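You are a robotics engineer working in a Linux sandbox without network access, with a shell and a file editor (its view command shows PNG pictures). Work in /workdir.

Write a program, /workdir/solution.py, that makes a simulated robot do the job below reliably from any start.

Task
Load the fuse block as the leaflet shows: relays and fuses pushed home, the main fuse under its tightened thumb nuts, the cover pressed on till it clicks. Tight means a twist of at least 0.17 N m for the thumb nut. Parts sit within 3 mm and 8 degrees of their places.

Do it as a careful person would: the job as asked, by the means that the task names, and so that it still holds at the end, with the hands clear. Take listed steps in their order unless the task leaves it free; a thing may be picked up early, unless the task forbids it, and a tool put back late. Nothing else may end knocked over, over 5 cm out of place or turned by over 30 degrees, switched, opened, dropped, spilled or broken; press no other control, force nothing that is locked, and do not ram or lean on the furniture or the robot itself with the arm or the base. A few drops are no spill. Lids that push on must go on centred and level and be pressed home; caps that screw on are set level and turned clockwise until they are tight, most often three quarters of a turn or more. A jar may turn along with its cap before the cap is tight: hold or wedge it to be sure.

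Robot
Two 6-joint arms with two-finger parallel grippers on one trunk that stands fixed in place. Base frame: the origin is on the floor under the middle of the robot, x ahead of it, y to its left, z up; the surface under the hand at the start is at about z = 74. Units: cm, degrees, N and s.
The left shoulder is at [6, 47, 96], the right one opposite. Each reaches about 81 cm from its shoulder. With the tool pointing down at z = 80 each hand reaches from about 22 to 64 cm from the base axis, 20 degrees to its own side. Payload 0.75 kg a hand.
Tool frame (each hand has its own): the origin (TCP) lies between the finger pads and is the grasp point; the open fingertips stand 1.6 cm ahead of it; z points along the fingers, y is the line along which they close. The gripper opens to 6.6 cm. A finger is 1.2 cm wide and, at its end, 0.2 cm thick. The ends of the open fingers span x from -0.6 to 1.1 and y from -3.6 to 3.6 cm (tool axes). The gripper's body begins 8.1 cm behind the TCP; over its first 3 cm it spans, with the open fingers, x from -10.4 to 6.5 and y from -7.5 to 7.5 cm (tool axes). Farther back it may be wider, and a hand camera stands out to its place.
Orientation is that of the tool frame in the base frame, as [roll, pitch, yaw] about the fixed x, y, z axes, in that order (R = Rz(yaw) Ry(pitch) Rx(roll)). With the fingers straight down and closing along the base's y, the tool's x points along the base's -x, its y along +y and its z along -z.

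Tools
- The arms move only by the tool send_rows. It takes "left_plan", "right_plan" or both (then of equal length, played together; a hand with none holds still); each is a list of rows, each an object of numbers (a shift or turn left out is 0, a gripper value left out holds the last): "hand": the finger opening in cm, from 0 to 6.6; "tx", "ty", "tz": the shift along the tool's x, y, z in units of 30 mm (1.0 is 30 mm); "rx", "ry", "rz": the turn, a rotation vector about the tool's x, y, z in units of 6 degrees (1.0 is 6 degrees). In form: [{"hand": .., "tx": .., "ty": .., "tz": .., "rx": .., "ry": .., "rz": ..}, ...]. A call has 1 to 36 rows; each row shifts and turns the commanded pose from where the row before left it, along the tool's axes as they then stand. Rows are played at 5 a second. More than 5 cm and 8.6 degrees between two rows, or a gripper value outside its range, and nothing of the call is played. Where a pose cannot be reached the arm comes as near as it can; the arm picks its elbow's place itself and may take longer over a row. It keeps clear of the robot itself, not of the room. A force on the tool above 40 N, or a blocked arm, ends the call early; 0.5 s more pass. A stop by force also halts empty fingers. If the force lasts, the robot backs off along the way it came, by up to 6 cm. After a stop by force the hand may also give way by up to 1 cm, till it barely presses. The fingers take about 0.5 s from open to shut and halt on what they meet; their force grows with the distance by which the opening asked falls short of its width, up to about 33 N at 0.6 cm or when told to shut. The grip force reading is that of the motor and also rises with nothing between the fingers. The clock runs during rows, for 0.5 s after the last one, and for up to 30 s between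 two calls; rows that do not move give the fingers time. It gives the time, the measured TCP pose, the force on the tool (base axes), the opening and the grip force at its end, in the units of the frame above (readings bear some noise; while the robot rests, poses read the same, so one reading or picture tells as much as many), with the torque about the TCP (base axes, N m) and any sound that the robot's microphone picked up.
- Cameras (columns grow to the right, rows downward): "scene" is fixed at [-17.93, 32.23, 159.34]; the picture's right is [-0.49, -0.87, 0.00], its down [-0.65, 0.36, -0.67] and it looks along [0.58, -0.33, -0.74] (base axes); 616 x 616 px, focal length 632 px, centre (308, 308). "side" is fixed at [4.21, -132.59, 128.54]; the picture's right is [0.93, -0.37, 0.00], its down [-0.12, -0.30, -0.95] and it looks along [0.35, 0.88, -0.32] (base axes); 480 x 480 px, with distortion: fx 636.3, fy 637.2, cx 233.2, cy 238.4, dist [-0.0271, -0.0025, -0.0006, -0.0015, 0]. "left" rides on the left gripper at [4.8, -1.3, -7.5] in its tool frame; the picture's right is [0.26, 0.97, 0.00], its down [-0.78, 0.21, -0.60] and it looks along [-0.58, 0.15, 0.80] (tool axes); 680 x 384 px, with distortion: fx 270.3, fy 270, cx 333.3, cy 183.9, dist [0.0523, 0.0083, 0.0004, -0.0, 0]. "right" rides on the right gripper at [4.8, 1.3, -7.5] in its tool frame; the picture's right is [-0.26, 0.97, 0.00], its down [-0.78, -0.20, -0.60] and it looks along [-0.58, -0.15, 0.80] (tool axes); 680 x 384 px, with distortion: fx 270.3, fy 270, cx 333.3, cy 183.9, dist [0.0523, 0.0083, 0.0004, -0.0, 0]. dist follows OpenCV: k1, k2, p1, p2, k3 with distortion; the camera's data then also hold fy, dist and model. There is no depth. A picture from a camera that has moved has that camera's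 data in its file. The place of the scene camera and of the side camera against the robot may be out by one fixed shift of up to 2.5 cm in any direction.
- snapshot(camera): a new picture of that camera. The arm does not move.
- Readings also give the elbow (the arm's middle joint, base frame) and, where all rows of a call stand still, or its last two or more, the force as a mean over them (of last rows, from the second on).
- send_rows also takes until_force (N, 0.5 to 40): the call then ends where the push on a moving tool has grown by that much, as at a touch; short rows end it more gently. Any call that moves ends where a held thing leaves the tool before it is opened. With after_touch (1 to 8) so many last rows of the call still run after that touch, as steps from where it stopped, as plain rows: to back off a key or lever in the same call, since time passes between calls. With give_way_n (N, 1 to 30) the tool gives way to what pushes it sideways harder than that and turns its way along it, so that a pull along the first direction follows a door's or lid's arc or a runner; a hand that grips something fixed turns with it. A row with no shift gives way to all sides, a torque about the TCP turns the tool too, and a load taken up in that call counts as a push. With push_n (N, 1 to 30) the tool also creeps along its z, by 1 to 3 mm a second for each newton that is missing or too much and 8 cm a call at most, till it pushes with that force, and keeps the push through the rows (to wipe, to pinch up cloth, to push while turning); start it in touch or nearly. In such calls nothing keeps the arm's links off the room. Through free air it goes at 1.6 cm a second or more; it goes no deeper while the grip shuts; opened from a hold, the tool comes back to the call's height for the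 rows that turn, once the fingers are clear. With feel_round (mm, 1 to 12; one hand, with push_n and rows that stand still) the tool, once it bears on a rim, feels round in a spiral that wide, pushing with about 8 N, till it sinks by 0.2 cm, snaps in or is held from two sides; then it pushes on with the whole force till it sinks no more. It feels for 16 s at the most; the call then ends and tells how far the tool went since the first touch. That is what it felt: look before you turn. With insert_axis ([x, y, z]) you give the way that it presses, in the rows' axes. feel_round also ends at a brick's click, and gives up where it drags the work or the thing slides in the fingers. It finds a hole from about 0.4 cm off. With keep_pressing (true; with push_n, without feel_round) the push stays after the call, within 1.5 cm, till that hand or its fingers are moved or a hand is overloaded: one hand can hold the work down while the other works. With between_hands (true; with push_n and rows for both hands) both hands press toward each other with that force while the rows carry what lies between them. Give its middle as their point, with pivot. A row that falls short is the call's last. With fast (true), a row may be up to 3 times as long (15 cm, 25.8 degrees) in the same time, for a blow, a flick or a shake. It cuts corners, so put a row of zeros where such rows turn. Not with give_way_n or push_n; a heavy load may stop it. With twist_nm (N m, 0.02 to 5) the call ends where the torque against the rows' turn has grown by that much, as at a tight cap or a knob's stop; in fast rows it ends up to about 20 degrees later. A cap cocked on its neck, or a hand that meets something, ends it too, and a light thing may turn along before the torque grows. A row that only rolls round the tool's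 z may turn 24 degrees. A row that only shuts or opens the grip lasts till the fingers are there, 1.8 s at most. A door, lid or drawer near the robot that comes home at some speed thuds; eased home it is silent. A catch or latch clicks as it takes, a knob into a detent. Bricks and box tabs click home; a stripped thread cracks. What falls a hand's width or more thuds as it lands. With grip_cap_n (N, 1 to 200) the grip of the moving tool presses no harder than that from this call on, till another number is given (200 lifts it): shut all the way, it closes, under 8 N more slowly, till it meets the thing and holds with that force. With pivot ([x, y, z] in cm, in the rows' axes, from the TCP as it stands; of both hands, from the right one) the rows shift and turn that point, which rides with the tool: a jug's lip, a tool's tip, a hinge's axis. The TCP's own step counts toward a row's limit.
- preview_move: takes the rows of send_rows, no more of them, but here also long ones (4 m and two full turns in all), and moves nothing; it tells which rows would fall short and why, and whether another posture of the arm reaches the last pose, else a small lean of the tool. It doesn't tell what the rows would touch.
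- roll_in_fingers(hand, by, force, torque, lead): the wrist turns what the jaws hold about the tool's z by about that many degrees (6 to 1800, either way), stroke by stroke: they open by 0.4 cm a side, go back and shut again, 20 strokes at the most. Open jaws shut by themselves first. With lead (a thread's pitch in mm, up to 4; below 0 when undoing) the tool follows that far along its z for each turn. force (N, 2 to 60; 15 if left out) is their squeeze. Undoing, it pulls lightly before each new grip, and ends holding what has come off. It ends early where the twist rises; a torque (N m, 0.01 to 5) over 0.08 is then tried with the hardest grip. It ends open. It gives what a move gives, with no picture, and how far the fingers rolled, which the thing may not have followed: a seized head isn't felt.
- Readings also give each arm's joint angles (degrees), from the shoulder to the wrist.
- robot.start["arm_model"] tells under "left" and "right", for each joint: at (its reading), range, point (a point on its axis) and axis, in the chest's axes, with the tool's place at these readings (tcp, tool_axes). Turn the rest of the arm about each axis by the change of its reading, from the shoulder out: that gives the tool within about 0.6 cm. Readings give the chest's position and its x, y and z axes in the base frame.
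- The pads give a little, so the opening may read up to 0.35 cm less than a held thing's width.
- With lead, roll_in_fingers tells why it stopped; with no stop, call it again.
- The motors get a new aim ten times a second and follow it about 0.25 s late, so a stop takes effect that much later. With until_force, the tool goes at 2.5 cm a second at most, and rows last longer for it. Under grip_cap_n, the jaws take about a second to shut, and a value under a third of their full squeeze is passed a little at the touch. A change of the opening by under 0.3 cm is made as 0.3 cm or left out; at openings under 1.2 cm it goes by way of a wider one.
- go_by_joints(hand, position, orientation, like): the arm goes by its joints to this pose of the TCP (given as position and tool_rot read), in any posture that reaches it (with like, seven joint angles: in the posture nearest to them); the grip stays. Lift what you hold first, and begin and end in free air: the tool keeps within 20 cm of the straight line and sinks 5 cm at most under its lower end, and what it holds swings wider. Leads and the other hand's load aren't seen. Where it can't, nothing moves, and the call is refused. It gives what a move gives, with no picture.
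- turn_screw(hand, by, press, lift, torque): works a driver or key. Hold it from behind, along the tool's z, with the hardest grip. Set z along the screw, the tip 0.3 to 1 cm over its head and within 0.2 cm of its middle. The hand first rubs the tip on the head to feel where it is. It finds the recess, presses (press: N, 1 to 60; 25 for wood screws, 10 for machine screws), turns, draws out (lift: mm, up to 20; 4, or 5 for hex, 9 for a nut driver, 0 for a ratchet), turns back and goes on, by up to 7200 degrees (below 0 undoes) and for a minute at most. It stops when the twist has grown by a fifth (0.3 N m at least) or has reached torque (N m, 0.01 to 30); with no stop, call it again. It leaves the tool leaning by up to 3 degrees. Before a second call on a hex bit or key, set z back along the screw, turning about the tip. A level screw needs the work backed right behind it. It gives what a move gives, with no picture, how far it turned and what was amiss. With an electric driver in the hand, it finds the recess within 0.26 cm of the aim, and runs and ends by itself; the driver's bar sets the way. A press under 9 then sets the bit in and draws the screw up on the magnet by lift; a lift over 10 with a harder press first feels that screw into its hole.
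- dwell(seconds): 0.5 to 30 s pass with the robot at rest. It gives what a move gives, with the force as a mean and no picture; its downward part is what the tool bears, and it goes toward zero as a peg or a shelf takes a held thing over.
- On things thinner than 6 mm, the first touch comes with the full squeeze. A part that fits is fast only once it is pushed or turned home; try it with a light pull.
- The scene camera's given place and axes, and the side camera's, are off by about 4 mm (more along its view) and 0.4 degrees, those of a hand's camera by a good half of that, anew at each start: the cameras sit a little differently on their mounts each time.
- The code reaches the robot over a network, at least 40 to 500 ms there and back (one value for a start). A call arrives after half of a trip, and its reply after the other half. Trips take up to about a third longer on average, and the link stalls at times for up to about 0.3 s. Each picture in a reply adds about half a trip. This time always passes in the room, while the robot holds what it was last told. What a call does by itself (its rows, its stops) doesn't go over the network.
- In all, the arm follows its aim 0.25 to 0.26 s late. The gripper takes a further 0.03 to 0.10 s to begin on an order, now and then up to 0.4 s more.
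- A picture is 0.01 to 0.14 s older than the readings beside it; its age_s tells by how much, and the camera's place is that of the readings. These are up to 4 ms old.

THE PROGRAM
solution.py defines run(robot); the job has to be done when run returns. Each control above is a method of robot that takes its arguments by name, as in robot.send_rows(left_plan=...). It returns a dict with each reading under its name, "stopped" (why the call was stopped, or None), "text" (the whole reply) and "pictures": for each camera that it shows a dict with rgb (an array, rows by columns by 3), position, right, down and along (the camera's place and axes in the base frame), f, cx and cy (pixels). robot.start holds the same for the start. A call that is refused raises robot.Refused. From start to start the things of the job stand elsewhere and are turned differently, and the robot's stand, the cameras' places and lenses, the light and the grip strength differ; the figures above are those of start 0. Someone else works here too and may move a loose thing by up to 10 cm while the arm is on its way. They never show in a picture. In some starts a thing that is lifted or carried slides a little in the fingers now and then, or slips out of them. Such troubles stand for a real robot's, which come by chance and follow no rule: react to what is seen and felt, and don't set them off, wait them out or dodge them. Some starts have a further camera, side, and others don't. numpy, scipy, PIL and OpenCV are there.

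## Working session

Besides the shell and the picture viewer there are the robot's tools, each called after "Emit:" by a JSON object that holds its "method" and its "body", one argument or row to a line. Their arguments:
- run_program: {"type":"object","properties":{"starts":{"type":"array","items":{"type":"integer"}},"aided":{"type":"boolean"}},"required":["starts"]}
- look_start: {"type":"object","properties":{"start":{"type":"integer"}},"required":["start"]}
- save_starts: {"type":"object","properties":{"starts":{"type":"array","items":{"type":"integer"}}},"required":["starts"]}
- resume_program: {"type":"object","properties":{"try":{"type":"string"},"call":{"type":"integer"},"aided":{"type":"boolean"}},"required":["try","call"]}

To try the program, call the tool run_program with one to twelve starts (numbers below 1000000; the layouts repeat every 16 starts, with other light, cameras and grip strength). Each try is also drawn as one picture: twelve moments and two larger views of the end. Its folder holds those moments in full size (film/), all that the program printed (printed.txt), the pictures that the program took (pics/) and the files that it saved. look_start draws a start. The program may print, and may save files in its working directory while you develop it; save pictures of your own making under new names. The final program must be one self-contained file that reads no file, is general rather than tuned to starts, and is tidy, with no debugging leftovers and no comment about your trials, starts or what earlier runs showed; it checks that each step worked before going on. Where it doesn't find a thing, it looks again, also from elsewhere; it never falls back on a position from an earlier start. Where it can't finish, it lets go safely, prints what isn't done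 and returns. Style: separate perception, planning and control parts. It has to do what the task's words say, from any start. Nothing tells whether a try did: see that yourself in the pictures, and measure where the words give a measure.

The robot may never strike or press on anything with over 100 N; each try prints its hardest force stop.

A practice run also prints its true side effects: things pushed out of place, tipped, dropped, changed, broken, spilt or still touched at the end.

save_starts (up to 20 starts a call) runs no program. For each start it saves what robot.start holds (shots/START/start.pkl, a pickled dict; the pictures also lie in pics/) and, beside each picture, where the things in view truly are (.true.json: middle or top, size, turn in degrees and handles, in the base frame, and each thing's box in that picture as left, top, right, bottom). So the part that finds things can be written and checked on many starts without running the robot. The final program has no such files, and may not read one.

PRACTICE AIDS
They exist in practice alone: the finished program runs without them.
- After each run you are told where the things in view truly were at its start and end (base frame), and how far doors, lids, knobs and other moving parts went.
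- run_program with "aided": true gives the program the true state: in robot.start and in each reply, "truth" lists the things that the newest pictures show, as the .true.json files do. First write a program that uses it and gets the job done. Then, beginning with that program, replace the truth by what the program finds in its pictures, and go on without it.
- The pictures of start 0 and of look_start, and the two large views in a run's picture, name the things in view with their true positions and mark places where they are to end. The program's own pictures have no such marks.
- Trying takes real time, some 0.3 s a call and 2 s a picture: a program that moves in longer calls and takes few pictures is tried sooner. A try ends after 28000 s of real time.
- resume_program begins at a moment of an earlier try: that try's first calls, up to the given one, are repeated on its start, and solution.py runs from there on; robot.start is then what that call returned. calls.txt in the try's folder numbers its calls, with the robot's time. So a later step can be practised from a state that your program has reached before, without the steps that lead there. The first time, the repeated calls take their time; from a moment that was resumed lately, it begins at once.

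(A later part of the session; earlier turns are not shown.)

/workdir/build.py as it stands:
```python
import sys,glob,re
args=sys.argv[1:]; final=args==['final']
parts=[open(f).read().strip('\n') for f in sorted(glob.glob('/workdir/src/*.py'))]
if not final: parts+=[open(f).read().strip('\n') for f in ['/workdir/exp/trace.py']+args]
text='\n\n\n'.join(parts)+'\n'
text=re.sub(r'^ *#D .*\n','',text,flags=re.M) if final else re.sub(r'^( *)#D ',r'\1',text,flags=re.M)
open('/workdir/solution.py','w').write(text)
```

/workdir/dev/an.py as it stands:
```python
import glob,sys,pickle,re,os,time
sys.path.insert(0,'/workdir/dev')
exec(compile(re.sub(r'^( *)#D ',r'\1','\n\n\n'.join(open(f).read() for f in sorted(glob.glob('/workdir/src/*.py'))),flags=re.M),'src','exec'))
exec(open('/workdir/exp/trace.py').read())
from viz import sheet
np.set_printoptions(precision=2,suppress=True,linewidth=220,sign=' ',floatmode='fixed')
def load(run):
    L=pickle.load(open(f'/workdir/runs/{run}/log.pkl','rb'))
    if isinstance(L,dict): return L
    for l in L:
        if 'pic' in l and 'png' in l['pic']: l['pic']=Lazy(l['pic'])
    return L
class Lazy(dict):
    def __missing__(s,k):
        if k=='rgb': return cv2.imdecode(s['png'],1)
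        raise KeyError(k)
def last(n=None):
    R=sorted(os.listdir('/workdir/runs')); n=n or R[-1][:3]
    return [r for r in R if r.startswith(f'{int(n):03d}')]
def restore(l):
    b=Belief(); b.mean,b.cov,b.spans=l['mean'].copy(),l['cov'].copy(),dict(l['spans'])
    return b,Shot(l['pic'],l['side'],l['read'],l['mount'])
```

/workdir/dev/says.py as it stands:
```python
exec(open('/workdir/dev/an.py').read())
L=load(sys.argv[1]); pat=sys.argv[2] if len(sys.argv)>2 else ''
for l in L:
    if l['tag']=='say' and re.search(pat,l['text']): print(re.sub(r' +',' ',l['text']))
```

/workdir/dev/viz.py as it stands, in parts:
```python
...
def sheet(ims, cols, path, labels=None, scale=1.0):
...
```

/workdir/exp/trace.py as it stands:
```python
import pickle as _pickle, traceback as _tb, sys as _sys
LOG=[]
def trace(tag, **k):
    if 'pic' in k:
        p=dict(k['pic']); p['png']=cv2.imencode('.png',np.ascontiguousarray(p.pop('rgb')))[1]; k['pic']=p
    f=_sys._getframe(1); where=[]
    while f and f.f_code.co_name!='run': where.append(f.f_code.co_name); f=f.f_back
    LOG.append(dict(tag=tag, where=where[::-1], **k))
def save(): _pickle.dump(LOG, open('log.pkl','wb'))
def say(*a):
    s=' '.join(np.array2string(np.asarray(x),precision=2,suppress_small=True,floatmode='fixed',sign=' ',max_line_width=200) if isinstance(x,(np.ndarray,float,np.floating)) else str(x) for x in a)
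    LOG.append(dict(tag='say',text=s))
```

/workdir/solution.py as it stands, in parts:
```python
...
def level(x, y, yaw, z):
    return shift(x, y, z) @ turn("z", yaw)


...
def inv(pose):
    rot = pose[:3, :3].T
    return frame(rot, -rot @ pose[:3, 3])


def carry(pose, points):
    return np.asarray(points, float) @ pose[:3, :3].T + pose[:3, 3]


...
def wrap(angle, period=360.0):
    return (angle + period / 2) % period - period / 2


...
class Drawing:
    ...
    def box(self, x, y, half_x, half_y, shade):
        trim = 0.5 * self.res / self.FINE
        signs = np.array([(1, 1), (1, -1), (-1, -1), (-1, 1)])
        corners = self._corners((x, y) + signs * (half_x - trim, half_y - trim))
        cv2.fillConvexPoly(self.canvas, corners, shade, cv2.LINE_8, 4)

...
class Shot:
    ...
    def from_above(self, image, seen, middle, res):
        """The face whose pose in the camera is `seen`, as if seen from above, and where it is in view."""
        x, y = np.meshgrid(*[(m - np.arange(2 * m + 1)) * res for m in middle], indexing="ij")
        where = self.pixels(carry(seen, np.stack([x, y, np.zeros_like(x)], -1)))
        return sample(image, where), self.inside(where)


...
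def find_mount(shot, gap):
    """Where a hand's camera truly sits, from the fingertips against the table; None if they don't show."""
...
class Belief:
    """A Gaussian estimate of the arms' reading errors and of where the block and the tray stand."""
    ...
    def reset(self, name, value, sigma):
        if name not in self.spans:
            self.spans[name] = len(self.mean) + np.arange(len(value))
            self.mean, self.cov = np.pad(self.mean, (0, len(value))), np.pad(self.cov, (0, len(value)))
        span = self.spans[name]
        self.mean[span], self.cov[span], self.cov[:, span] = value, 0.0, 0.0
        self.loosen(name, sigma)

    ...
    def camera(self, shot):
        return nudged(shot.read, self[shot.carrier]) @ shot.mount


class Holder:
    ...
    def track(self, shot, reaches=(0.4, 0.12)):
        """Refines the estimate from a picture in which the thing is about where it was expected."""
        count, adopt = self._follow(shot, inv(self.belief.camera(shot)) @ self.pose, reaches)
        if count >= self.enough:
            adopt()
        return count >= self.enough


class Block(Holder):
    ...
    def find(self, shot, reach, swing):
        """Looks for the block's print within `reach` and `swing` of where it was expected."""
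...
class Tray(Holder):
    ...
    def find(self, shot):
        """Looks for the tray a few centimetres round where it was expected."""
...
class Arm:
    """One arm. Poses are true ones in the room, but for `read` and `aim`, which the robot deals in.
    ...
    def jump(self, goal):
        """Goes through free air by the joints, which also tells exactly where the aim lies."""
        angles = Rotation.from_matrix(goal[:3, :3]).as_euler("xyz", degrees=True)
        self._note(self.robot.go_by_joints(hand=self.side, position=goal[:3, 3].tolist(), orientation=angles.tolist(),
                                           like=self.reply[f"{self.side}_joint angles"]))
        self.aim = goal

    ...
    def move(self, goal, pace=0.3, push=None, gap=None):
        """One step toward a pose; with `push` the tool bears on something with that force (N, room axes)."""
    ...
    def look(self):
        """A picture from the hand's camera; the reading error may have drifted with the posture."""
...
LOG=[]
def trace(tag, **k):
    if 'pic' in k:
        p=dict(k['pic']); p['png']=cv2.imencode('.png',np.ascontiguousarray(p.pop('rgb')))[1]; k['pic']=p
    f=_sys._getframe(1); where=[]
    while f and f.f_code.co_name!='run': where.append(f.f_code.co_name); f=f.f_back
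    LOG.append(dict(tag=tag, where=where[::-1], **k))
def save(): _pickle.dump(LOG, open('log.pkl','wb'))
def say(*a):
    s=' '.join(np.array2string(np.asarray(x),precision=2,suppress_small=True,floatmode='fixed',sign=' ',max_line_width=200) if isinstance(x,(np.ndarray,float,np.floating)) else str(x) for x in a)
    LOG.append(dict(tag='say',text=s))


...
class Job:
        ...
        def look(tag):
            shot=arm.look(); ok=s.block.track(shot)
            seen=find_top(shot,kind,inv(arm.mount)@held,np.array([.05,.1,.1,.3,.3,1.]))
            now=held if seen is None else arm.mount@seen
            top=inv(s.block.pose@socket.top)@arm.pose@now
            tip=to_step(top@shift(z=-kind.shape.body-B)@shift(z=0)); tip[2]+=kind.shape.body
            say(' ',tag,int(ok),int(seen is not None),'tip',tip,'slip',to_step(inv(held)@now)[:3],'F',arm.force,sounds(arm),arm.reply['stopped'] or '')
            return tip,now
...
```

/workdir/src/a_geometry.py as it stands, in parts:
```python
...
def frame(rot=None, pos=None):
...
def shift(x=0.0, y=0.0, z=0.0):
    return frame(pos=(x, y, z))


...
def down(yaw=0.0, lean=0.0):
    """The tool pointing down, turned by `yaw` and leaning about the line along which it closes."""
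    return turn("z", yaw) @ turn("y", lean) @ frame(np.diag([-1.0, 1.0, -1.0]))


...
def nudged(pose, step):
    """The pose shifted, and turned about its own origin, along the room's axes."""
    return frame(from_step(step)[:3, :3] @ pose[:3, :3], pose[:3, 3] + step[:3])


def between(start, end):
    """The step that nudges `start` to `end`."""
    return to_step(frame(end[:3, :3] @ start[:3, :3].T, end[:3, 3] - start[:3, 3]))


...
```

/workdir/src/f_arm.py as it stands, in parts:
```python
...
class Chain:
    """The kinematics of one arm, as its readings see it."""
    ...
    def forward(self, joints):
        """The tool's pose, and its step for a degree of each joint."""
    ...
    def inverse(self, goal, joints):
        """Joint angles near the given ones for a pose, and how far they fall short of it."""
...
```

View /tmp/a.png

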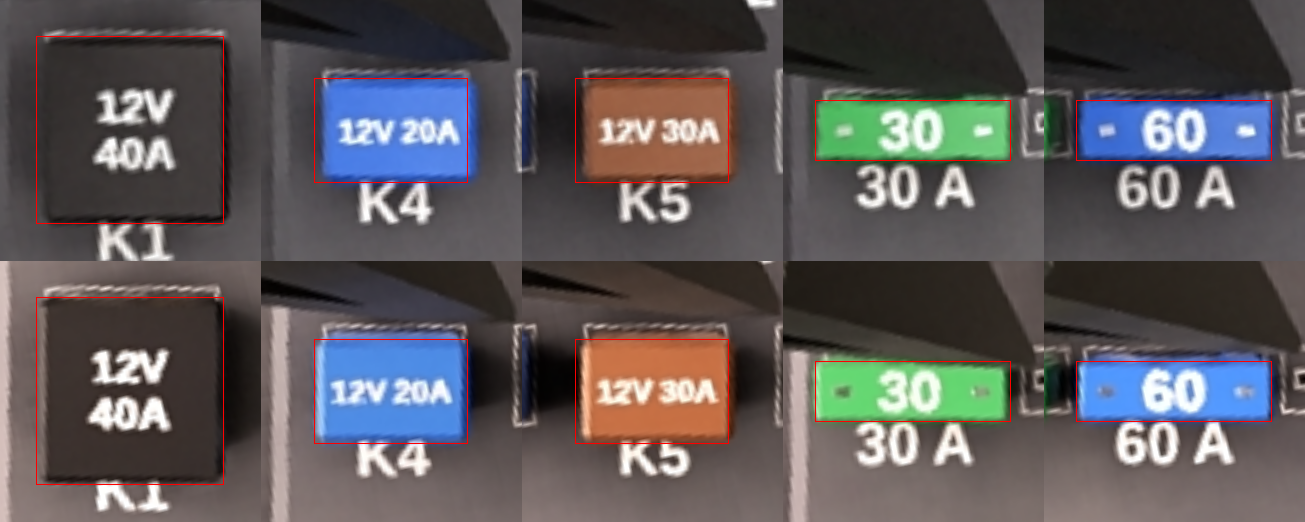

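```bash
cd /workdir && cat > dev/v2.py <<'EOF'
exec(open('/workdir/dev/an.py').read())
L=load('004_start0'); print(type(L), len(L))
for i,(k,v) in enumerate(L.items() if isinstance(L,dict) else enumerate(L)):
    print(k, type(v), list(v.keys())[:8] if isinstance(v,dict) else len(v))
L=load('005_start1'); print(type(L),L.keys() if isinstance(L,dict) else len(L))
EOF
python3 dev/v2.py | cut -c1-200 | head -30; ls runs/004_start0/pics runs/005_start1/pics runs/009_start0/pics | grep -v json | tr '\n' ' '; cat dev/viz.py | head -30
```

```text
<class 'list'> 30
0 <class 'dict'> ['r', 'cam', 'pic', 'truth']
1 <class 'dict'> ['r', 'cam', 'pic', 'truth']
2 <class 'dict'> ['r', 'cam', 'pic', 'truth']
3 <class 'dict'> ['r', 'cam', 'pic', 'truth']
4 <class 'dict'> ['r', 'cam', 'pic', 'truth']
5 <class 'dict'> ['r', 'cam', 'pic', 'truth']
6 <class 'dict'> ['r', 'cam', 'pic', 'truth']
7 <class 'dict'> ['r', 'cam', 'pic', 'truth']
8 <class 'dict'> ['r', 'cam', 'pic', 'truth']
9 <class 'dict'> ['r', 'cam', 'pic', 'truth']
10 <class 'dict'> ['r', 'cam', 'pic', 'truth']
11 <class 'dict'> ['r', 'cam', 'pic', 'truth']
12 <class 'dict'> ['r', 'cam', 'pic', 'truth']
13 <class 'dict'> ['r', 'cam', 'pic', 'truth']
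14 <class 'dict'> ['r', 'cam', 'pic', 'truth']
15 <class 'dict'> ['r', 'cam', 'pic', 'truth']
16 <class 'dict'> ['r', 'cam', 'pic', 'truth']
17 <class 'dict'> ['r', 'cam', 'pic', 'truth']
18 <class 'dict'> ['r', 'cam', 'pic', 'truth']
19 <class 'dict'> ['r', 'cam', 'pic', 'truth']
20 <class 'dict'> ['r', 'cam', 'pic', 'truth']
21 <class 'dict'> ['r', 'cam', 'pic', 'truth']
22 <class 'dict'> ['r', 'cam', 'pic', 'truth']
23 <class 'dict'> ['r', 'cam', 'pic', 'truth']
24 <class 'dict'> ['r', 'cam', 'pic', 'truth']
25 <class 'dict'> ['r', 'cam', 'pic', 'truth']
26 <class 'dict'> ['r', 'cam', 'pic', 'truth']
27 <class 'dict'> ['r', 'cam', 'pic', 'truth']
28 <class 'dict'> ['r', 'cam', 'pic', 'truth']
runs/004_start0/pics: 000_left.png 000_right.png 000_scene.png 000_side.png 003_left.png 006_left.png 008_left.png 010_left.png 013_left.png 016_left.png 020_left.png 021_side.png 022_scene.png 024_left.png 025_side.png 026_scene.png 028_left.png 030_left.png 033_left.png 035_left.png 037_left.png 041_left.png 044_left.png 046_left.png 047_side.png 050_right.png 052_right.png 054_right.png 057_right.png 059_right.png 063_right.png 065_right.png 069_right.png 071_right.png  runs/005_start1/pics: 000_left.png 000_right.png 000_scene.png 000_side.png 003_scene.png 005_left.png 008_left.png 010_left.png 012_left.png 015_left.png 020_right.png 022_right.png 025_right.png 027_right.png 030_right.png  runs/009_start0/pics: 000_left.png 000_right.png 000_scene.png 000_side.png 005_left.png 007_left.png 009_left.png 012_left.png 014_left.png 016_left.png 019_left.png 023_left.png 028_left.png 033_left.png 038_left.png 043_left.png 048_left.png 053_left.png 058_left.png 063_left.png 068_left.png 073_left.png 078_left.png 083_left.png 088_left.png 093_left.png 099_right.png 101_right.png 103_right.png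 106_right.png 108_right.png 110_right.png 114_right.png 117_right.png 121_right.png 124_right.png 128_right.png 131_right.png import numpy as np, cv2, pickle
def project(pic, P):
    P=np.asarray(P,float)
    R=np.array([pic['right'],pic['down'],pic['along']],float)
    c=(P-np.array(pic['position']))@R.T
    x=c[...,0]/c[...,2]; y=c[...,1]/c[...,2]
    if 'dist' in pic:
        k1,k2,p1,p2,k3=pic['dist']; r2=x*x+y*y; g=1+r2*(k1+r2*(k2+r2*k3))
        x,y=x*g+2*p1*x*y+p2*(r2+2*x*x), y*g+p1*(r2+2*y*y)+2*p2*x*y
    u=pic['f']*x+pic['cx']; v=pic.get('fy',pic['f'])*y+pic['cy']
    u=np.where(c[...,2]>0,u,-1e4)
    return np.stack([u,v],-1)
def ortho(pic,z,x0,x1,y0,y1,res):
    xs=np.arange(x1,x0,-res); ys=np.arange(y1,y0,-res)
    X,Y=np.meshgrid(xs,ys,indexing='ij')
    uv=project(pic,np.stack([X,Y,np.full_like(X,z)],-1)).astype(np.float32)
    return cv2.remap(pic['rgb'],uv[...,0],uv[...,1],cv2.INTER_CUBIC)
def sheet(ims, cols, path, labels=None, scale=1.0):
    out=[]
    H=max(i.shape[0] for i in ims); W=max(i.shape[1] for i in ims)
    for k,im in enumerate(ims):
        c=np.zeros((H,W,3),np.uint8); c[:im.shape[0],:im.shape[1]]=im[:,:,::-1] if im.ndim==3 else im[...,None]
        if scale!=1: c=cv2.resize(c,None,fx=scale,fy=scale,interpolation=cv2.INTER_CUBIC if scale>1 else cv2.INTER_AREA)
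        if labels is not None: cv2.putText(c,str(labels[k]),(5,22),0,0.7,(0,255,255),2)
        out.append(c)
    while len(out)%cols: out.append(np.zeros_like(out[0]))
    cv2.imwrite(path,np.vstack([np.hstack(out[i:i+cols]) for i in range(0,len(out),cols)]))
```

```bash
cd /workdir && python3 - <<'EOF'
import sys; sys.path.insert(0,'dev')
from viz import *
ims=[cv2.imread(f'runs/004_start0/pics/{n:03d}_right.png')[:,:,::-1] for n in (50,52,54,57,59,63,65,69)]
sheet(ims,2,'/tmp/a.png',labels=(50,52,54,57,59,63,65,69))
EOF
```

```text
(no output)
```

View /tmp/a.png

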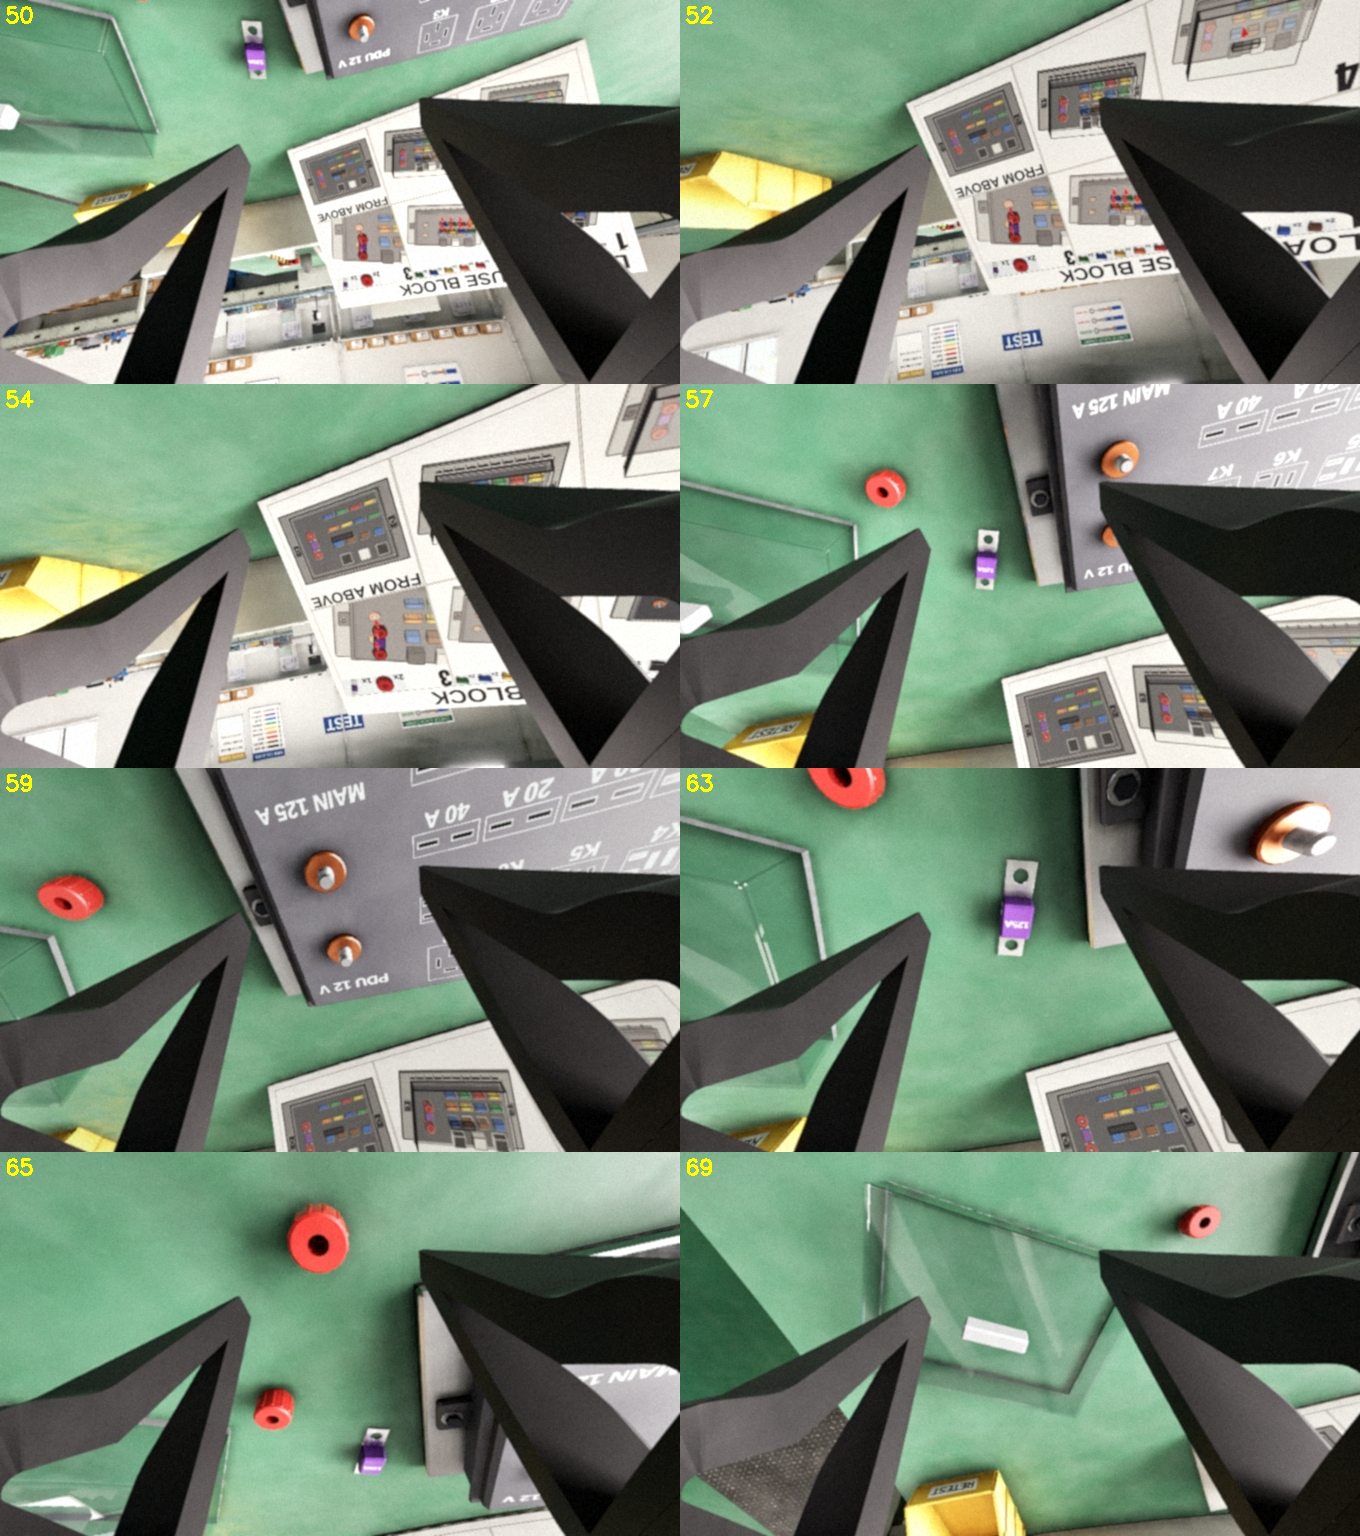

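```bash
cd /workdir && cat > dev/reach.py <<'EOF'
exec(open('/workdir/dev/an.py').read())
s=pickle.load(open('/workdir/shots/0/start.pkl','rb'))
chest = frame(np.transpose(s["chest axes"]), s["chest position"])
C={k:Chain(s['arm_model'][k],chest) for k in ('left','right')}
print(C['right'].limits.T, C['right'].rest)
def ok(side,goal,path=8):
    c=C[side]; q=c.rest.copy(); p0=c.forward(q)[0]
    st=between(p0,goal)
    for k in range(1,path+1): q,e=c.inverse(nudged(p0,st*k/path),q)
    return e<0.05,q
if __name__=='__main__':
  for yaw,lean in ((0,0),(0,-15),(0,15),(-90,0),(-90,15),(-90,30),(-175,0),(-175,25),(45,0),(-45,0),(-135,0),(90,0)):
    row=[]
    for p in ((50.2,-11.5,80.5),(45.1,-11.5,80.5),(50.2,-11.5,88),(57,-15,76),(57,-30,76),(26,-15,76),(26,-30,76),(30,-11,76),(55,-11,76),(52,-48,80),(40,-41,80),(47.9,-3.8,85),(47.9,-3.8,93)):
        g,q=ok('right',shift(*p)@down(yaw,lean)); row.append(f"{q[5]:5.0f}" if g else '    -')
    print(f'{yaw:5d}{lean:4d}',*row)
EOF
python3 dev/reach.py
```

```text
[[-175.00 -104.00    2.00 -175.00 -105.00 -175.00]
 [ 175.00   70.00  178.00  175.00  126.00  175.00]] [ 60.38  14.68  67.70   0.00  98.58  60.12]
    0   0    39    42    39     -    18    58    40    56     -    -1    10     -     -
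    0 -15    49    55    46    40    26    89   100    81    44    -2    19    53    50
    0  15     -    37     -     -    16    41    23    43     -    -1     7     -     -
  -90   0   129   132   129     -   108   148   130   146     -    89   100     -     -
  -90  15   118   119   120   112    93   120    74   125   117    72    73   129   132
  -90  30    99    96   105    96    77    52    24    73   100    59    51   114   120
 -175   0     -     -     -     -     -     -     -     -     -   174     -     -     -
 -175  25     -     -     -     -     -     -     -     -     -   162     -     -     -
   45   0    -6    -3    -6     -   -27    13    -5    11     -   -46   -35     -     -
  -45   0    84    87    84     -    63   103    85   101     -    44    55     -     -
 -135   0   174     -   174     -   153     -     -     -     -   134   145     -     -
   90   0   -51   -48   -51     -   -72   -32   -50   -34     -   -91   -80     -     -
```

```bash
cd /workdir && cat > exp/f2.py <<'EOF'
def blobs(belief,shot,test,z,amin,amax,box):
    cam=belief.camera(shot); res=0.1; mid=np.array([300,300]); c=shift(44,-32,z)
    v,ok=shot.from_above(shot.rgb,inv(cam)@c,mid,res)
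    n,lab,st,ce=cv2.connectedComponentsWithStats((test(*np.moveaxis(v,-1,0))&ok).astype(np.uint8))
    out=[]
    for k in range(1,n):
        p=carry(c,np.r_[(mid-ce[k][::-1])*res,0]); a=st[k,4]*res*res
        if amin<a<amax and box[0]<p[0]<box[1] and box[2]<p[1]<box[3] and not (38<p[0]<58 and p[1]>-17.5):
            pts=-np.argwhere(lab==k)*res; w,V=np.linalg.eigh(np.cov(pts.T)); out.append((p,np.degrees(np.arctan2(V[1,1],V[0,1])),a))
    return out
def go(robot):
    b=Belief(); L,R=Arm(robot,'left',b),Arm(robot,'right',b); block=Block(b)
    R.jump(shift(28,-42,102)@down()); L.jump(shift(28,42,102)@down())
    trace('scene',pic=robot.snapshot(camera='scene')['pictures']['scene'])
    R.move(shift(32,-8,88)@down(-90,30),3)
    m=find_mount(R.look(),R.gap); say('mount',m is not None and m[:3,3],R.mount[:3,3])
    if m is not None: R.mount=m
    b.reset('block',[47.9,-3.8,0],[1,1,2])
    R.move(shift(46,-10,92)@down(-90,30),3); say('block',block.find(R.look(),4,9),b['block'],b['right'])
    def view(goal,tag):
        try: R.move(goal,3)
        except Trouble: say('far',tag); return None
        shot=R.look(); LOG[-1]['what']=tag; block.track(shot); return shot
    shot=view(shift(42,-31,99)@down(-90,30),'survey')
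    nuts=blobs(b,shot,lambda r,g,b:(r>1.7*g)&(r>1.7*b)&(r>90),75.2,2,10,(20,60,-36,-8))
    view(shift(42,-54,101)@down(-90,30),'survey2')
    shot=R.look(); bars=blobs(b,shot,lambda r,g,b:(np.minimum(r,b)>0.88*g)&(g>170),80,3,16,(32,58,-54,-35))
    say('nuts',nuts,'bars',bars)
    fuse=[t for t in robot.start['truth']['things'] if t['name']=='main fuse']
    for t in fuse:
        P=level(*t['centre'][:2],wrap(t['yaw']+90,180),75.9)
        for tag,g in (('mf8',shift(z=10)@P@down(0,-10)),('mf4',shift(z=4.5)@P@down(0,-10)),('mf2',shift(z=2.5)@P@down(0,-10)),('mfside',shift(0,-3,6)@P@down(90,-30)),('mftop',shift(0,-2,7)@P@down(-90,30))): view(g,tag)
        R.move(shift(z=12)@R.pose,3)
    for p,_,_ in nuts[:2]:
        P=shift(*p[:2],75.9)
        for tag,g in (('nut8',shift(z=10)@P@down(0,-5)),('nut4',shift(z=4.5)@P@down(0,-5)),('nut2',shift(z=2.5)@P@down(0,-5)),('nutside',shift(-1,0,4)@P@down(0,-35))): view(g,tag)
        R.move(shift(z=10)@R.pose,3)
    for p,a,_ in bars[:1]:
        P=level(*p[:2],wrap(a-90,180),81)
        for tag,g in (('cov14',shift(z=14)@P@down(-90,20)),('cov7',shift(z=7)@P@down(-90,20)),('cov4',shift(z=4)@P@down(-90,20)),('covside',shift(-8,0,8)@P@down(0,-25)),('covside2',shift(-14,0,3)@P@down(0,-35))): view(g,tag)
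        R.move(shift(z=10)@R.pose,3)
    for tag,g in (('blk0',shift(44,-20,92)@down(0,-15)),('blk1',shift(47,-11.5,86)@down(0,-10)),('blk2',shift(45.1,-11.5,84)@down(0,0)),('blk3',shift(50.2,-11.5,84)@down(0,0)),('blk4',shift(41,-11.5,84)@down(0,-35)),
                  ('blk5',shift(47.6,-15,85)@down(90,-30)),('blk6',shift(47.6,-20,81)@down(90,-40)),('blk7',shift(36,-4,88)@down(0,-30))): view(g,tag)
def run(robot):
    try: go(robot)
    finally: save()
EOF
python3 build.py exp/f2.py && python3 -c "
import solution,pickle
print([ [t for t in pickle.load(open(f'shots/{i}/start.pkl','rb')).get('truth',{'things':[]})['things'] if t['name']=='main fuse'] for i in (0,2)])"; grep -l "main fuse" shots/*/pics/*scene*.true.json shots/*/*scene*.true.json 2>/dev/null | wc -l
```

```text
[[], []]
16
```

Emit:
{"method": "run_program", "body": {
  "starts": [0,2,5,12],
  "aided": true
}}

```text
start 0: the program crashed; ended at 19 s after 12 calls; force stops 0; side effects: none; picture: runs/012_start0/film.png
truly, at the start (base frame, cm): main fuse middle [53.6, -22.5, 74.7], turned -109.0 degrees; large relay middle [47.0, 34.6, 76.5], turned 91.0 degrees; large relay middle [47.0, 40.1, 76.5], turned 91.0 degrees; large relay middle [47.1, 29.1, 76.5], turned 91.0 degrees; small relay middle [47.1, 23.6, 76.5], turned 91.0 degrees; small relay middle [41.4, 18.0, 76.5], turned 91.0 degrees; small relay middle [41.3, 23.5, 76.5], turned 91.0 degrees; small relay middle [47.2, 18.1, 76.5], turned 91.0 degrees; maxi fuse middle [36.5, 29.0, 76.2], turned 91.0 degrees; maxi fuse middle [41.2, 34.5, 76.2], turned 91.0 degrees; maxi fuse middle [36.4, 40.0, 76.2], turned 91.0 degrees; maxi fuse middle [36.6, 18.0, 76.2], turned 91.0 degrees; maxi fuse middle [36.4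, 34.5, 76.2], turned 91.0 degrees; maxi fuse middle [41.2, 40.0, 76.2], turned 91.0 degrees; maxi fuse middle [36.5, 23.5, 76.2], turned 91.0 degrees; maxi fuse middle [41.3, 29.0, 76.2], turned 91.0 degrees
truly, at the end (base frame, cm): main fuse middle [53.6, -22.5, 74.7], turned -109.0 degrees; large relay middle [47.0, 34.6, 76.5], turned 91.0 degrees; large relay middle [47.0, 40.1, 76.5], turned 91.0 degrees; large relay middle [47.1, 29.1, 76.5], turned 91.0 degrees; small relay middle [47.1, 23.6, 76.5], turned 91.0 degrees; small relay middle [41.4, 18.0, 76.5], turned 91.0 degrees; small relay middle [41.3, 23.5, 76.5], turned 91.0 degrees; small relay middle [47.2, 18.1, 76.5], turned 91.0 degrees; maxi fuse middle [36.5, 29.0, 76.2], turned 91.0 degrees; maxi fuse middle [41.2, 34.5, 76.2], turned 91.0 degrees; maxi fuse middle [36.4, 40.0, 76.2], turned 91.0 degrees; maxi fuse middle [36.6, 18.0, 76.2], turned 91.0 degrees; maxi fuse middle [36.4, 34.5, 76.2], turned 91.0 degrees; maxi fuse middle [41.2, 40.0, 76.2], turned 91.0 degrees; maxi fuse middle [36.5, 23.5, 76.2], turned 91.0 degrees; maxi fuse middle [41.3, 29.0, 76.2], turned 91.0 degrees
Traceback (most recent call last):
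  File "solution.py", line 780, in run
    try: go(robot)
         ~~^^^^^^^
  File "solution.py", line 764, in go
    fuse=[t for t in robot.start['truth']['things'] if t['name']=='main fuse']
                     ~~~~~~~~~~~~~~~~~~~~^^^^^^^^^^
TypeError: list indices must be integers or slices, not str

start 2: the program crashed; ended at 16 s after 12 calls; force stops 0; side effects: none; picture: runs/012_start2/film.png
truly, at the start (base frame, cm): main fuse middle [54.9, -21.7, 74.7], turned -110.0 degrees; large relay middle [50.9, 38.3, 76.5], turned 122.0 degrees; large relay middle [47.9, 43.0, 76.5], turned 122.0 degrees; large relay middle [53.8, 33.7, 76.5], turned 122.0 degrees; small relay middle [56.7, 29.0, 76.5], turned 122.0 degrees; small relay middle [54.7, 21.3, 76.5], turned 122.0 degrees; small relay middle [51.8, 25.9, 76.5], turned 122.0 degrees; small relay middle [59.7, 24.4, 76.5], turned 122.0 degrees; maxi fuse middle [44.8, 28.0, 76.2], turned 122.0 degrees; maxi fuse middle [45.9, 35.2, 76.2], turned 122.0 degrees; maxi fuse middle [39.0, 37.3, 76.2], turned 122.0 degrees; maxi fuse middle [50.7, 18.7, 76.2], turned 122.0 degrees; maxi fuse middle [41.9, 32.7, 76.2], turned 122.0 degrees; maxi fuse middle [43.0, 39.9, 76.2], turned 122.0 degrees; maxi fuse middle [47.8, 23.4, 76.2], turned 122.0 degrees; maxi fuse middle [48.9, 30.6, 76.2], turned 122.0 degrees
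truly, at the end (base frame, cm): main fuse middle [54.9, -21.7, 74.7], turned -110.0 degrees; large relay middle [50.9, 38.3, 76.5], turned 122.0 degrees; large relay middle [47.9, 43.0, 76.5], turned 122.0 degrees; large relay middle [53.8, 33.7, 76.5], turned 122.0 degrees; small relay middle [56.7, 29.0, 76.5], turned 122.0 degrees; small relay middle [54.7, 21.3, 76.5], turned 122.0 degrees; small relay middle [51.8, 25.9, 76.5], turned 122.0 degrees; small relay middle [59.7, 24.4, 76.5], turned 122.0 degrees; maxi fuse middle [44.8, 28.0, 76.2], turned 122.0 degrees; maxi fuse middle [45.9, 35.2, 76.2], turned 122.0 degrees; maxi fuse middle [39.0, 37.3, 76.2], turned 122.0 degrees; maxi fuse middle [50.7, 18.7, 76.2], turned 122.0 degrees; maxi fuse middle [41.9, 32.7, 76.2], turned 122.0 degrees; maxi fuse middle [43.0, 39.9, 76.2], turned 122.0 degrees; maxi fuse middle [47.8, 23.4, 76.2], turned 122.0 degrees; maxi fuse middle [48.9, 30.6, 76.2], turned 122.0 degrees
Traceback (most recent call last):
  File "solution.py", line 780, in run
    try: go(robot)
         ~~^^^^^^^
  File "solution.py", line 764, in go
    fuse=[t for t in robot.start['truth']['things'] if t['name']=='main fuse']
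                     ~~~~~~~~~~~~~~~~~~~~^^^^^^^^^^
TypeError: list indices must be integers or slices, not str

start 5: the program crashed; ended at 16 s after 12 calls; force stops 0; side effects: none; picture: runs/012_start5/film.png
truly, at the start (base frame, cm): main fuse middle [33.1, -10.9, 74.7], turned -63.0 degrees; large relay middle [60.5, 35.6, 76.5], turned 82.0 degrees; large relay middle [61.3, 41.0, 76.5], turned 82.0 degrees; large relay middle [59.7, 30.1, 76.5], turned 82.0 degrees; small relay middle [58.9, 24.7, 76.5], turned 82.0 degrees; small relay middle [52.4, 20.1, 76.5], turned 82.0 degrees; small relay middle [53.2, 25.5, 76.5], turned 82.0 degrees; small relay middle [58.1, 19.2, 76.5], turned 82.0 degrees; maxi fuse middle [49.2, 31.6, 76.2], turned 82.0 degrees; maxi fuse middle [54.8, 36.4, 76.2], turned 82.0 degrees; maxi fuse middle [50.8, 42.5, 76.2], turned 82.0 degrees; maxi fuse middle [47.7, 20.8, 76.2], turned 82.0 degrees; maxi fuse middle [50.0, 37.1, 76.2], turned 82.0 degrees; maxi fuse middle [55.6, 41.8, 76.2], turned 82.0 degrees; maxi fuse middle [48.4, 26.2, 76.2], turned 82.0 degrees; maxi fuse middle [54.0, 30.9, 76.2], turned 82.0 degrees
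truly, at the end (base frame, cm): main fuse middle [33.1, -10.9, 74.7], turned -63.0 degrees; large relay middle [60.5, 35.6, 76.5], turned 82.0 degrees; large relay middle [61.3, 41.0, 76.5], turned 82.0 degrees; large relay middle [59.7, 30.1, 76.5], turned 82.0 degrees; small relay middle [58.9, 24.7, 76.5], turned 82.0 degrees; small relay middle [52.4, 20.1, 76.5], turned 82.0 degrees; small relay middle [53.2, 25.5, 76.5], turned 82.0 degrees; small relay middle [58.1, 19.2, 76.5], turned 82.0 degrees; maxi fuse middle [49.2, 31.6, 76.2], turned 82.0 degrees; maxi fuse middle [54.8, 36.4, 76.2], turned 82.0 degrees; maxi fuse middle [50.8, 42.5, 76.2], turned 82.0 degrees; maxi fuse middle [47.7, 20.8, 76.2], turned 82.0 degrees; maxi fuse middle [50.0, 37.1, 76.2], turned 82.0 degrees; maxi fuse middle [55.6, 41.8, 76.2], turned 82.0 degrees; maxi fuse middle [48.4, 26.2, 76.2], turned 82.0 degrees; maxi fuse middle [54.0, 30.9, 76.2], turned 82.0 degrees
Traceback (most recent call last):
  File "solution.py", line 780, in run
    try: go(robot)
         ~~^^^^^^^
  File "solution.py", line 764, in go
    fuse=[t for t in robot.start['truth']['things'] if t['name']=='main fuse']
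                     ~~~~~~~~~~~~~~~~~~~~^^^^^^^^^^
TypeError: list indices must be integers or slices, not str

start 12: the program crashed; ended at 19 s after 12 calls; force stops 0; side effects: none; picture: runs/012_start12/film.png
truly, at the start (base frame, cm): main fuse middle [41.2, -20.8, 74.7], turned -94.0 degrees; large relay middle [45.9, 38.3, 76.5], turned 114.0 degrees; large relay middle [43.7, 43.3, 76.5], turned 114.0 degrees; large relay middle [48.1, 33.3, 76.5], turned 114.0 degrees; small relay middle [50.3, 28.2, 76.5], turned 114.0 degrees; small relay middle [47.3, 20.9, 76.5], turned 114.0 degrees; small relay middle [45.0, 25.9, 76.5], turned 114.0 degrees; small relay middle [52.6, 23.2, 76.5], turned 114.0 degrees; maxi fuse middle [38.4, 29.0, 76.2], turned 114.0 degrees; maxi fuse middle [40.6, 35.9, 76.2], turned 114.0 degrees; maxi fuse middle [34.0, 39.0, 76.2], turned 114.0 degrees; maxi fuse middle [42.9, 18.9, 76.2], turned 114.0 degrees; maxi fuse middle [36.2, 34.0, 76.2], turned 114.0 degrees; maxi fuse middle [38.4, 41.0, 76.2], turned 114.0 degrees; maxi fuse middle [40.6, 23.9, 76.2], turned 114.0 degrees; maxi fuse middle [42.8, 30.9, 76.2], turned 114.0 degrees
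truly, at the end (base frame, cm): main fuse middle [41.2, -20.8, 74.7], turned -94.0 degrees; large relay middle [45.9, 38.3, 76.5], turned 114.0 degrees; large relay middle [43.7, 43.3, 76.5], turned 114.0 degrees; large relay middle [48.1, 33.3, 76.5], turned 114.0 degrees; small relay middle [50.3, 28.2, 76.5], turned 114.0 degrees; small relay middle [47.3, 20.9, 76.5], turned 114.0 degrees; small relay middle [45.0, 25.9, 76.5], turned 114.0 degrees; small relay middle [52.6, 23.2, 76.5], turned 114.0 degrees; maxi fuse middle [38.4, 29.0, 76.2], turned 114.0 degrees; maxi fuse middle [40.6, 35.9, 76.2], turned 114.0 degrees; maxi fuse middle [34.0, 39.0, 76.2], turned 114.0 degrees; maxi fuse middle [42.9, 18.9, 76.2], turned 114.0 degrees; maxi fuse middle [36.2, 34.0, 76.2], turned 114.0 degrees; maxi fuse middle [38.4, 41.0, 76.2], turned 114.0 degrees; maxi fuse middle [40.6, 23.9, 76.2], turned 114.0 degrees; maxi fuse middle [42.8, 30.9, 76.2], turned 114.0 degrees
Traceback (most recent call last):
  File "solution.py", line 780, in run
    try: go(robot)
         ~~^^^^^^^
  File "solution.py", line 764, in go
    fuse=[t for t in robot.start['truth']['things'] if t['name']=='main fuse']
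                     ~~~~~~~~~~~~~~~~~~~~^^^^^^^^^^
TypeError: list indices must be integers or slices, not str
```

```bash
cd /workdir && python3 - <<'EOF'
s=open('exp/f2.py').read()
s=s.replace("""    fuse=[t for t in robot.start['truth']['things'] if t['name']=='main fuse']
    for t in fuse:
        P=level(*t['centre'][:2],wrap(t['yaw']+90,180),75.9)
""","""    for t in [t for t in robot.start['truth'] if t['name']=='main fuse']:
        P=level(*t['centre'][:2],wrap(t['yaw']+90,180),75.9)
""")
open('exp/f2.py','w').write(s)
import json,glob
print([t for t in json.load(open(glob.glob('shots/0/**/*scene*.true.json',recursive=True)[0]))['things'] if t['name']=='main fuse'])
EOF
for s in 0 2 5 12; do python3 dev/says.py 012_start$s | cut -c1-330; done
cat > dev/views.py <<'EOF'
exec(open('/workdir/dev/an.py').read())
# usage: views.py cols scale run:pattern ...
ims=[];lab=[]
for a in sys.argv[3:]:
    run,pat=a.split(':'); L=load(run)
    for i,l in enumerate(L):
        if 'pic' in l:
            w=l.get('what') or '/'.join(l['where'][-3:-1])
            if re.fullmatch(pat,w) or re.fullmatch(pat,str(i)): ims.append(l['pic']['rgb']); lab.append(f'{i} {w}')
sheet(ims,int(sys.argv[1]),'/tmp/a.png',lab,float(sys.argv[2])); print(len(ims))
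EOF
python3 dev/views.py 2 0.8 012_start0:surv.* 012_start2:surv.* 012_start5:surv.* 012_start12:surv.*
```

```text
[{'name': 'main fuse', 'centre': [53.6, -22.5, 74.7], 'size': [1.9, 7.0, 1.4], 'yaw': -109.0, 'tilt': 0, 'foot_top_z': [74.0, 75.4], 'box': [364, 246, 382, 272]}]
mount [ 4.88 1.49 -7.69] [ 4.63 1.29 -7.51]
block True [47.92 -3.79 -0.20] [-0.02 -0.01 -0.01 1.27 -2.50 0.59]
nuts [(array([ 44.48574766, -27.42943925, 75.2 ]), np.float64(68.50295323155778), np.float64(4.28)), (array([ 34.19956616, -21.52451193, 75.2 ]), np.float64(148.3795706572807), np.float64(4.61))] bars [(array([ 48.94859813, -45.09778037, 80. ]), np.float64(59.43744594570249), np.float64(8.56))]
mount [ 5.03 1.38 -7.60] [ 4.77 1.16 -7.48]
block True [48.06 -3.80 0.25] [-0.13 -0.00 -0.95 -3.60 0.36 -0.50]
nuts [(array([ 55.29453441, -26.94392713, 75.2 ]), np.float64(170.0098356875926), np.float64(4.940000000000001)), (array([ 30.07447217, -21.07600768, 75.2 ]), np.float64(162.70559950521022), np.float64(5.210000000000001))] bars [(array([ 54.1444062 , -44.66127367, 80. ]), np.float64(73.49432201915835), np.float64(5.8100000000000
mount [ 5.08 1.51 -7.79] [ 4.77 1.33 -7.52]
block True [47.96 -3.83 -0.18] [-0.05 0.03 -0.26 -0.56 -2.37 0.59]
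nuts [(array([ 51.56247379, -22.52180294, 75.2 ]), np.float64(95.5607220585828), np.float64(4.7700000000000005)), (array([ 41.23326087, -29.62065217, 75.2 ]), np.float64(141.7594190819093), np.float64(4.6000000000000005))] bars [(array([ 52.57488584, -44.9283105 , 80. ]), np.float64(77.89736667354332), np.float64(6.57))]
mount [ 4.84 1.24 -7.57] [ 4.89 1.29 -7.48]
block True [47.89 -3.61 -0.26] [ 0.01 -0.15 -0.11 -0.09 0.84 0.64]
nuts [(array([ 53.19229249, -21.643083 , 75.2 ]), np.float64(88.5586402419946), np.float64(5.0600000000000005)), (array([ 49.6645749 , -26.64473684, 75.2 ]), np.float64(78.81998197392788), np.float64(4.940000000000001))] bars [(array([ 50.60757342, -46.96877898, 80. ]), np.float64(121.44029818458736), np.float64(6.47000000000000
8
```

View /tmp/a.png

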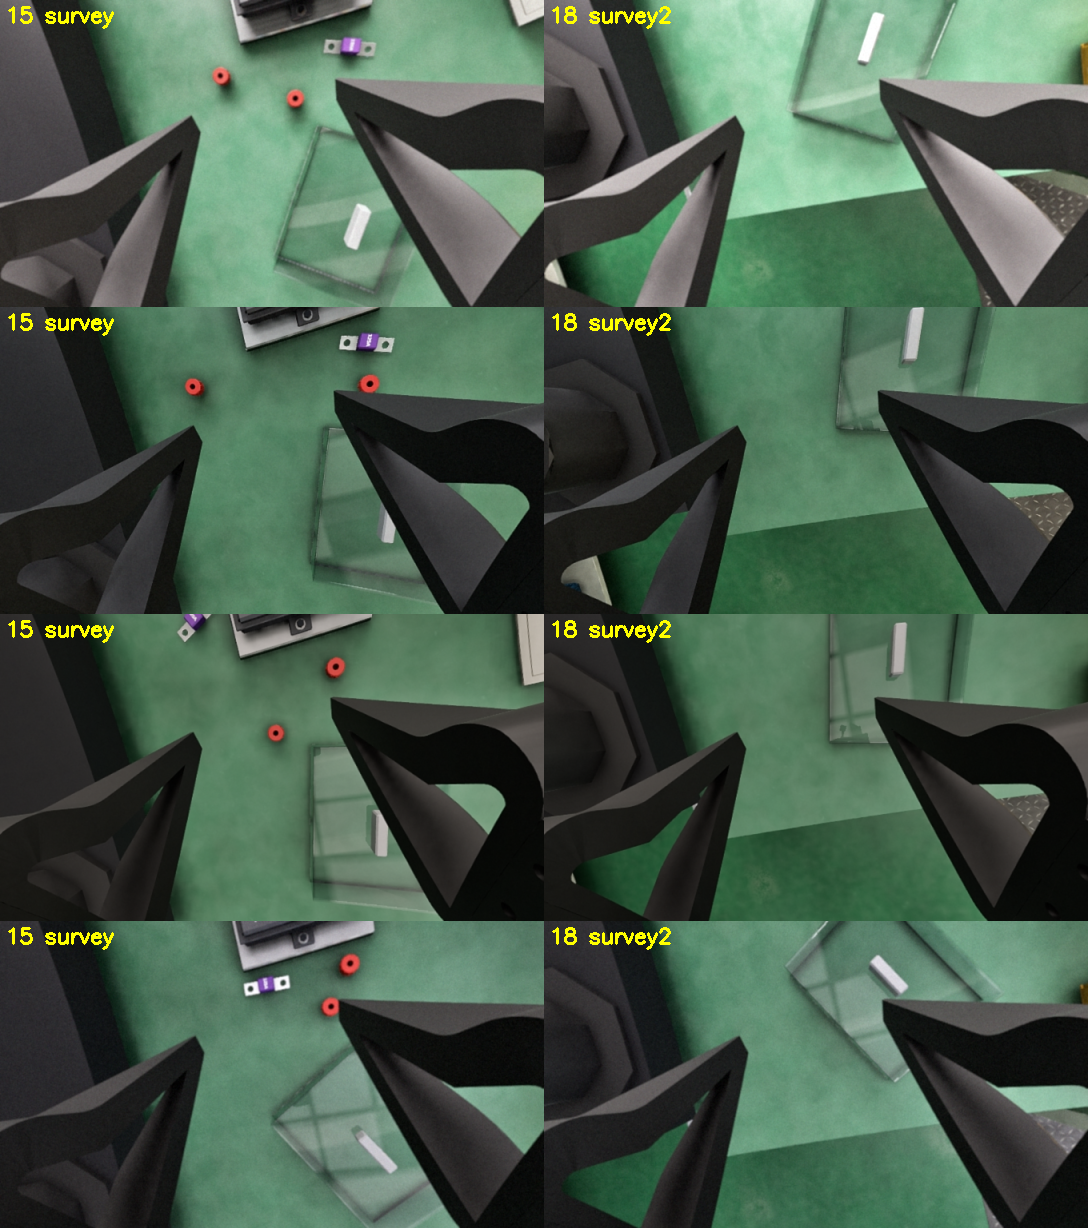

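```bash
cd /workdir && python3 build.py exp/f2.py && python3 -c "import solution"
```

```text
(no output)
```

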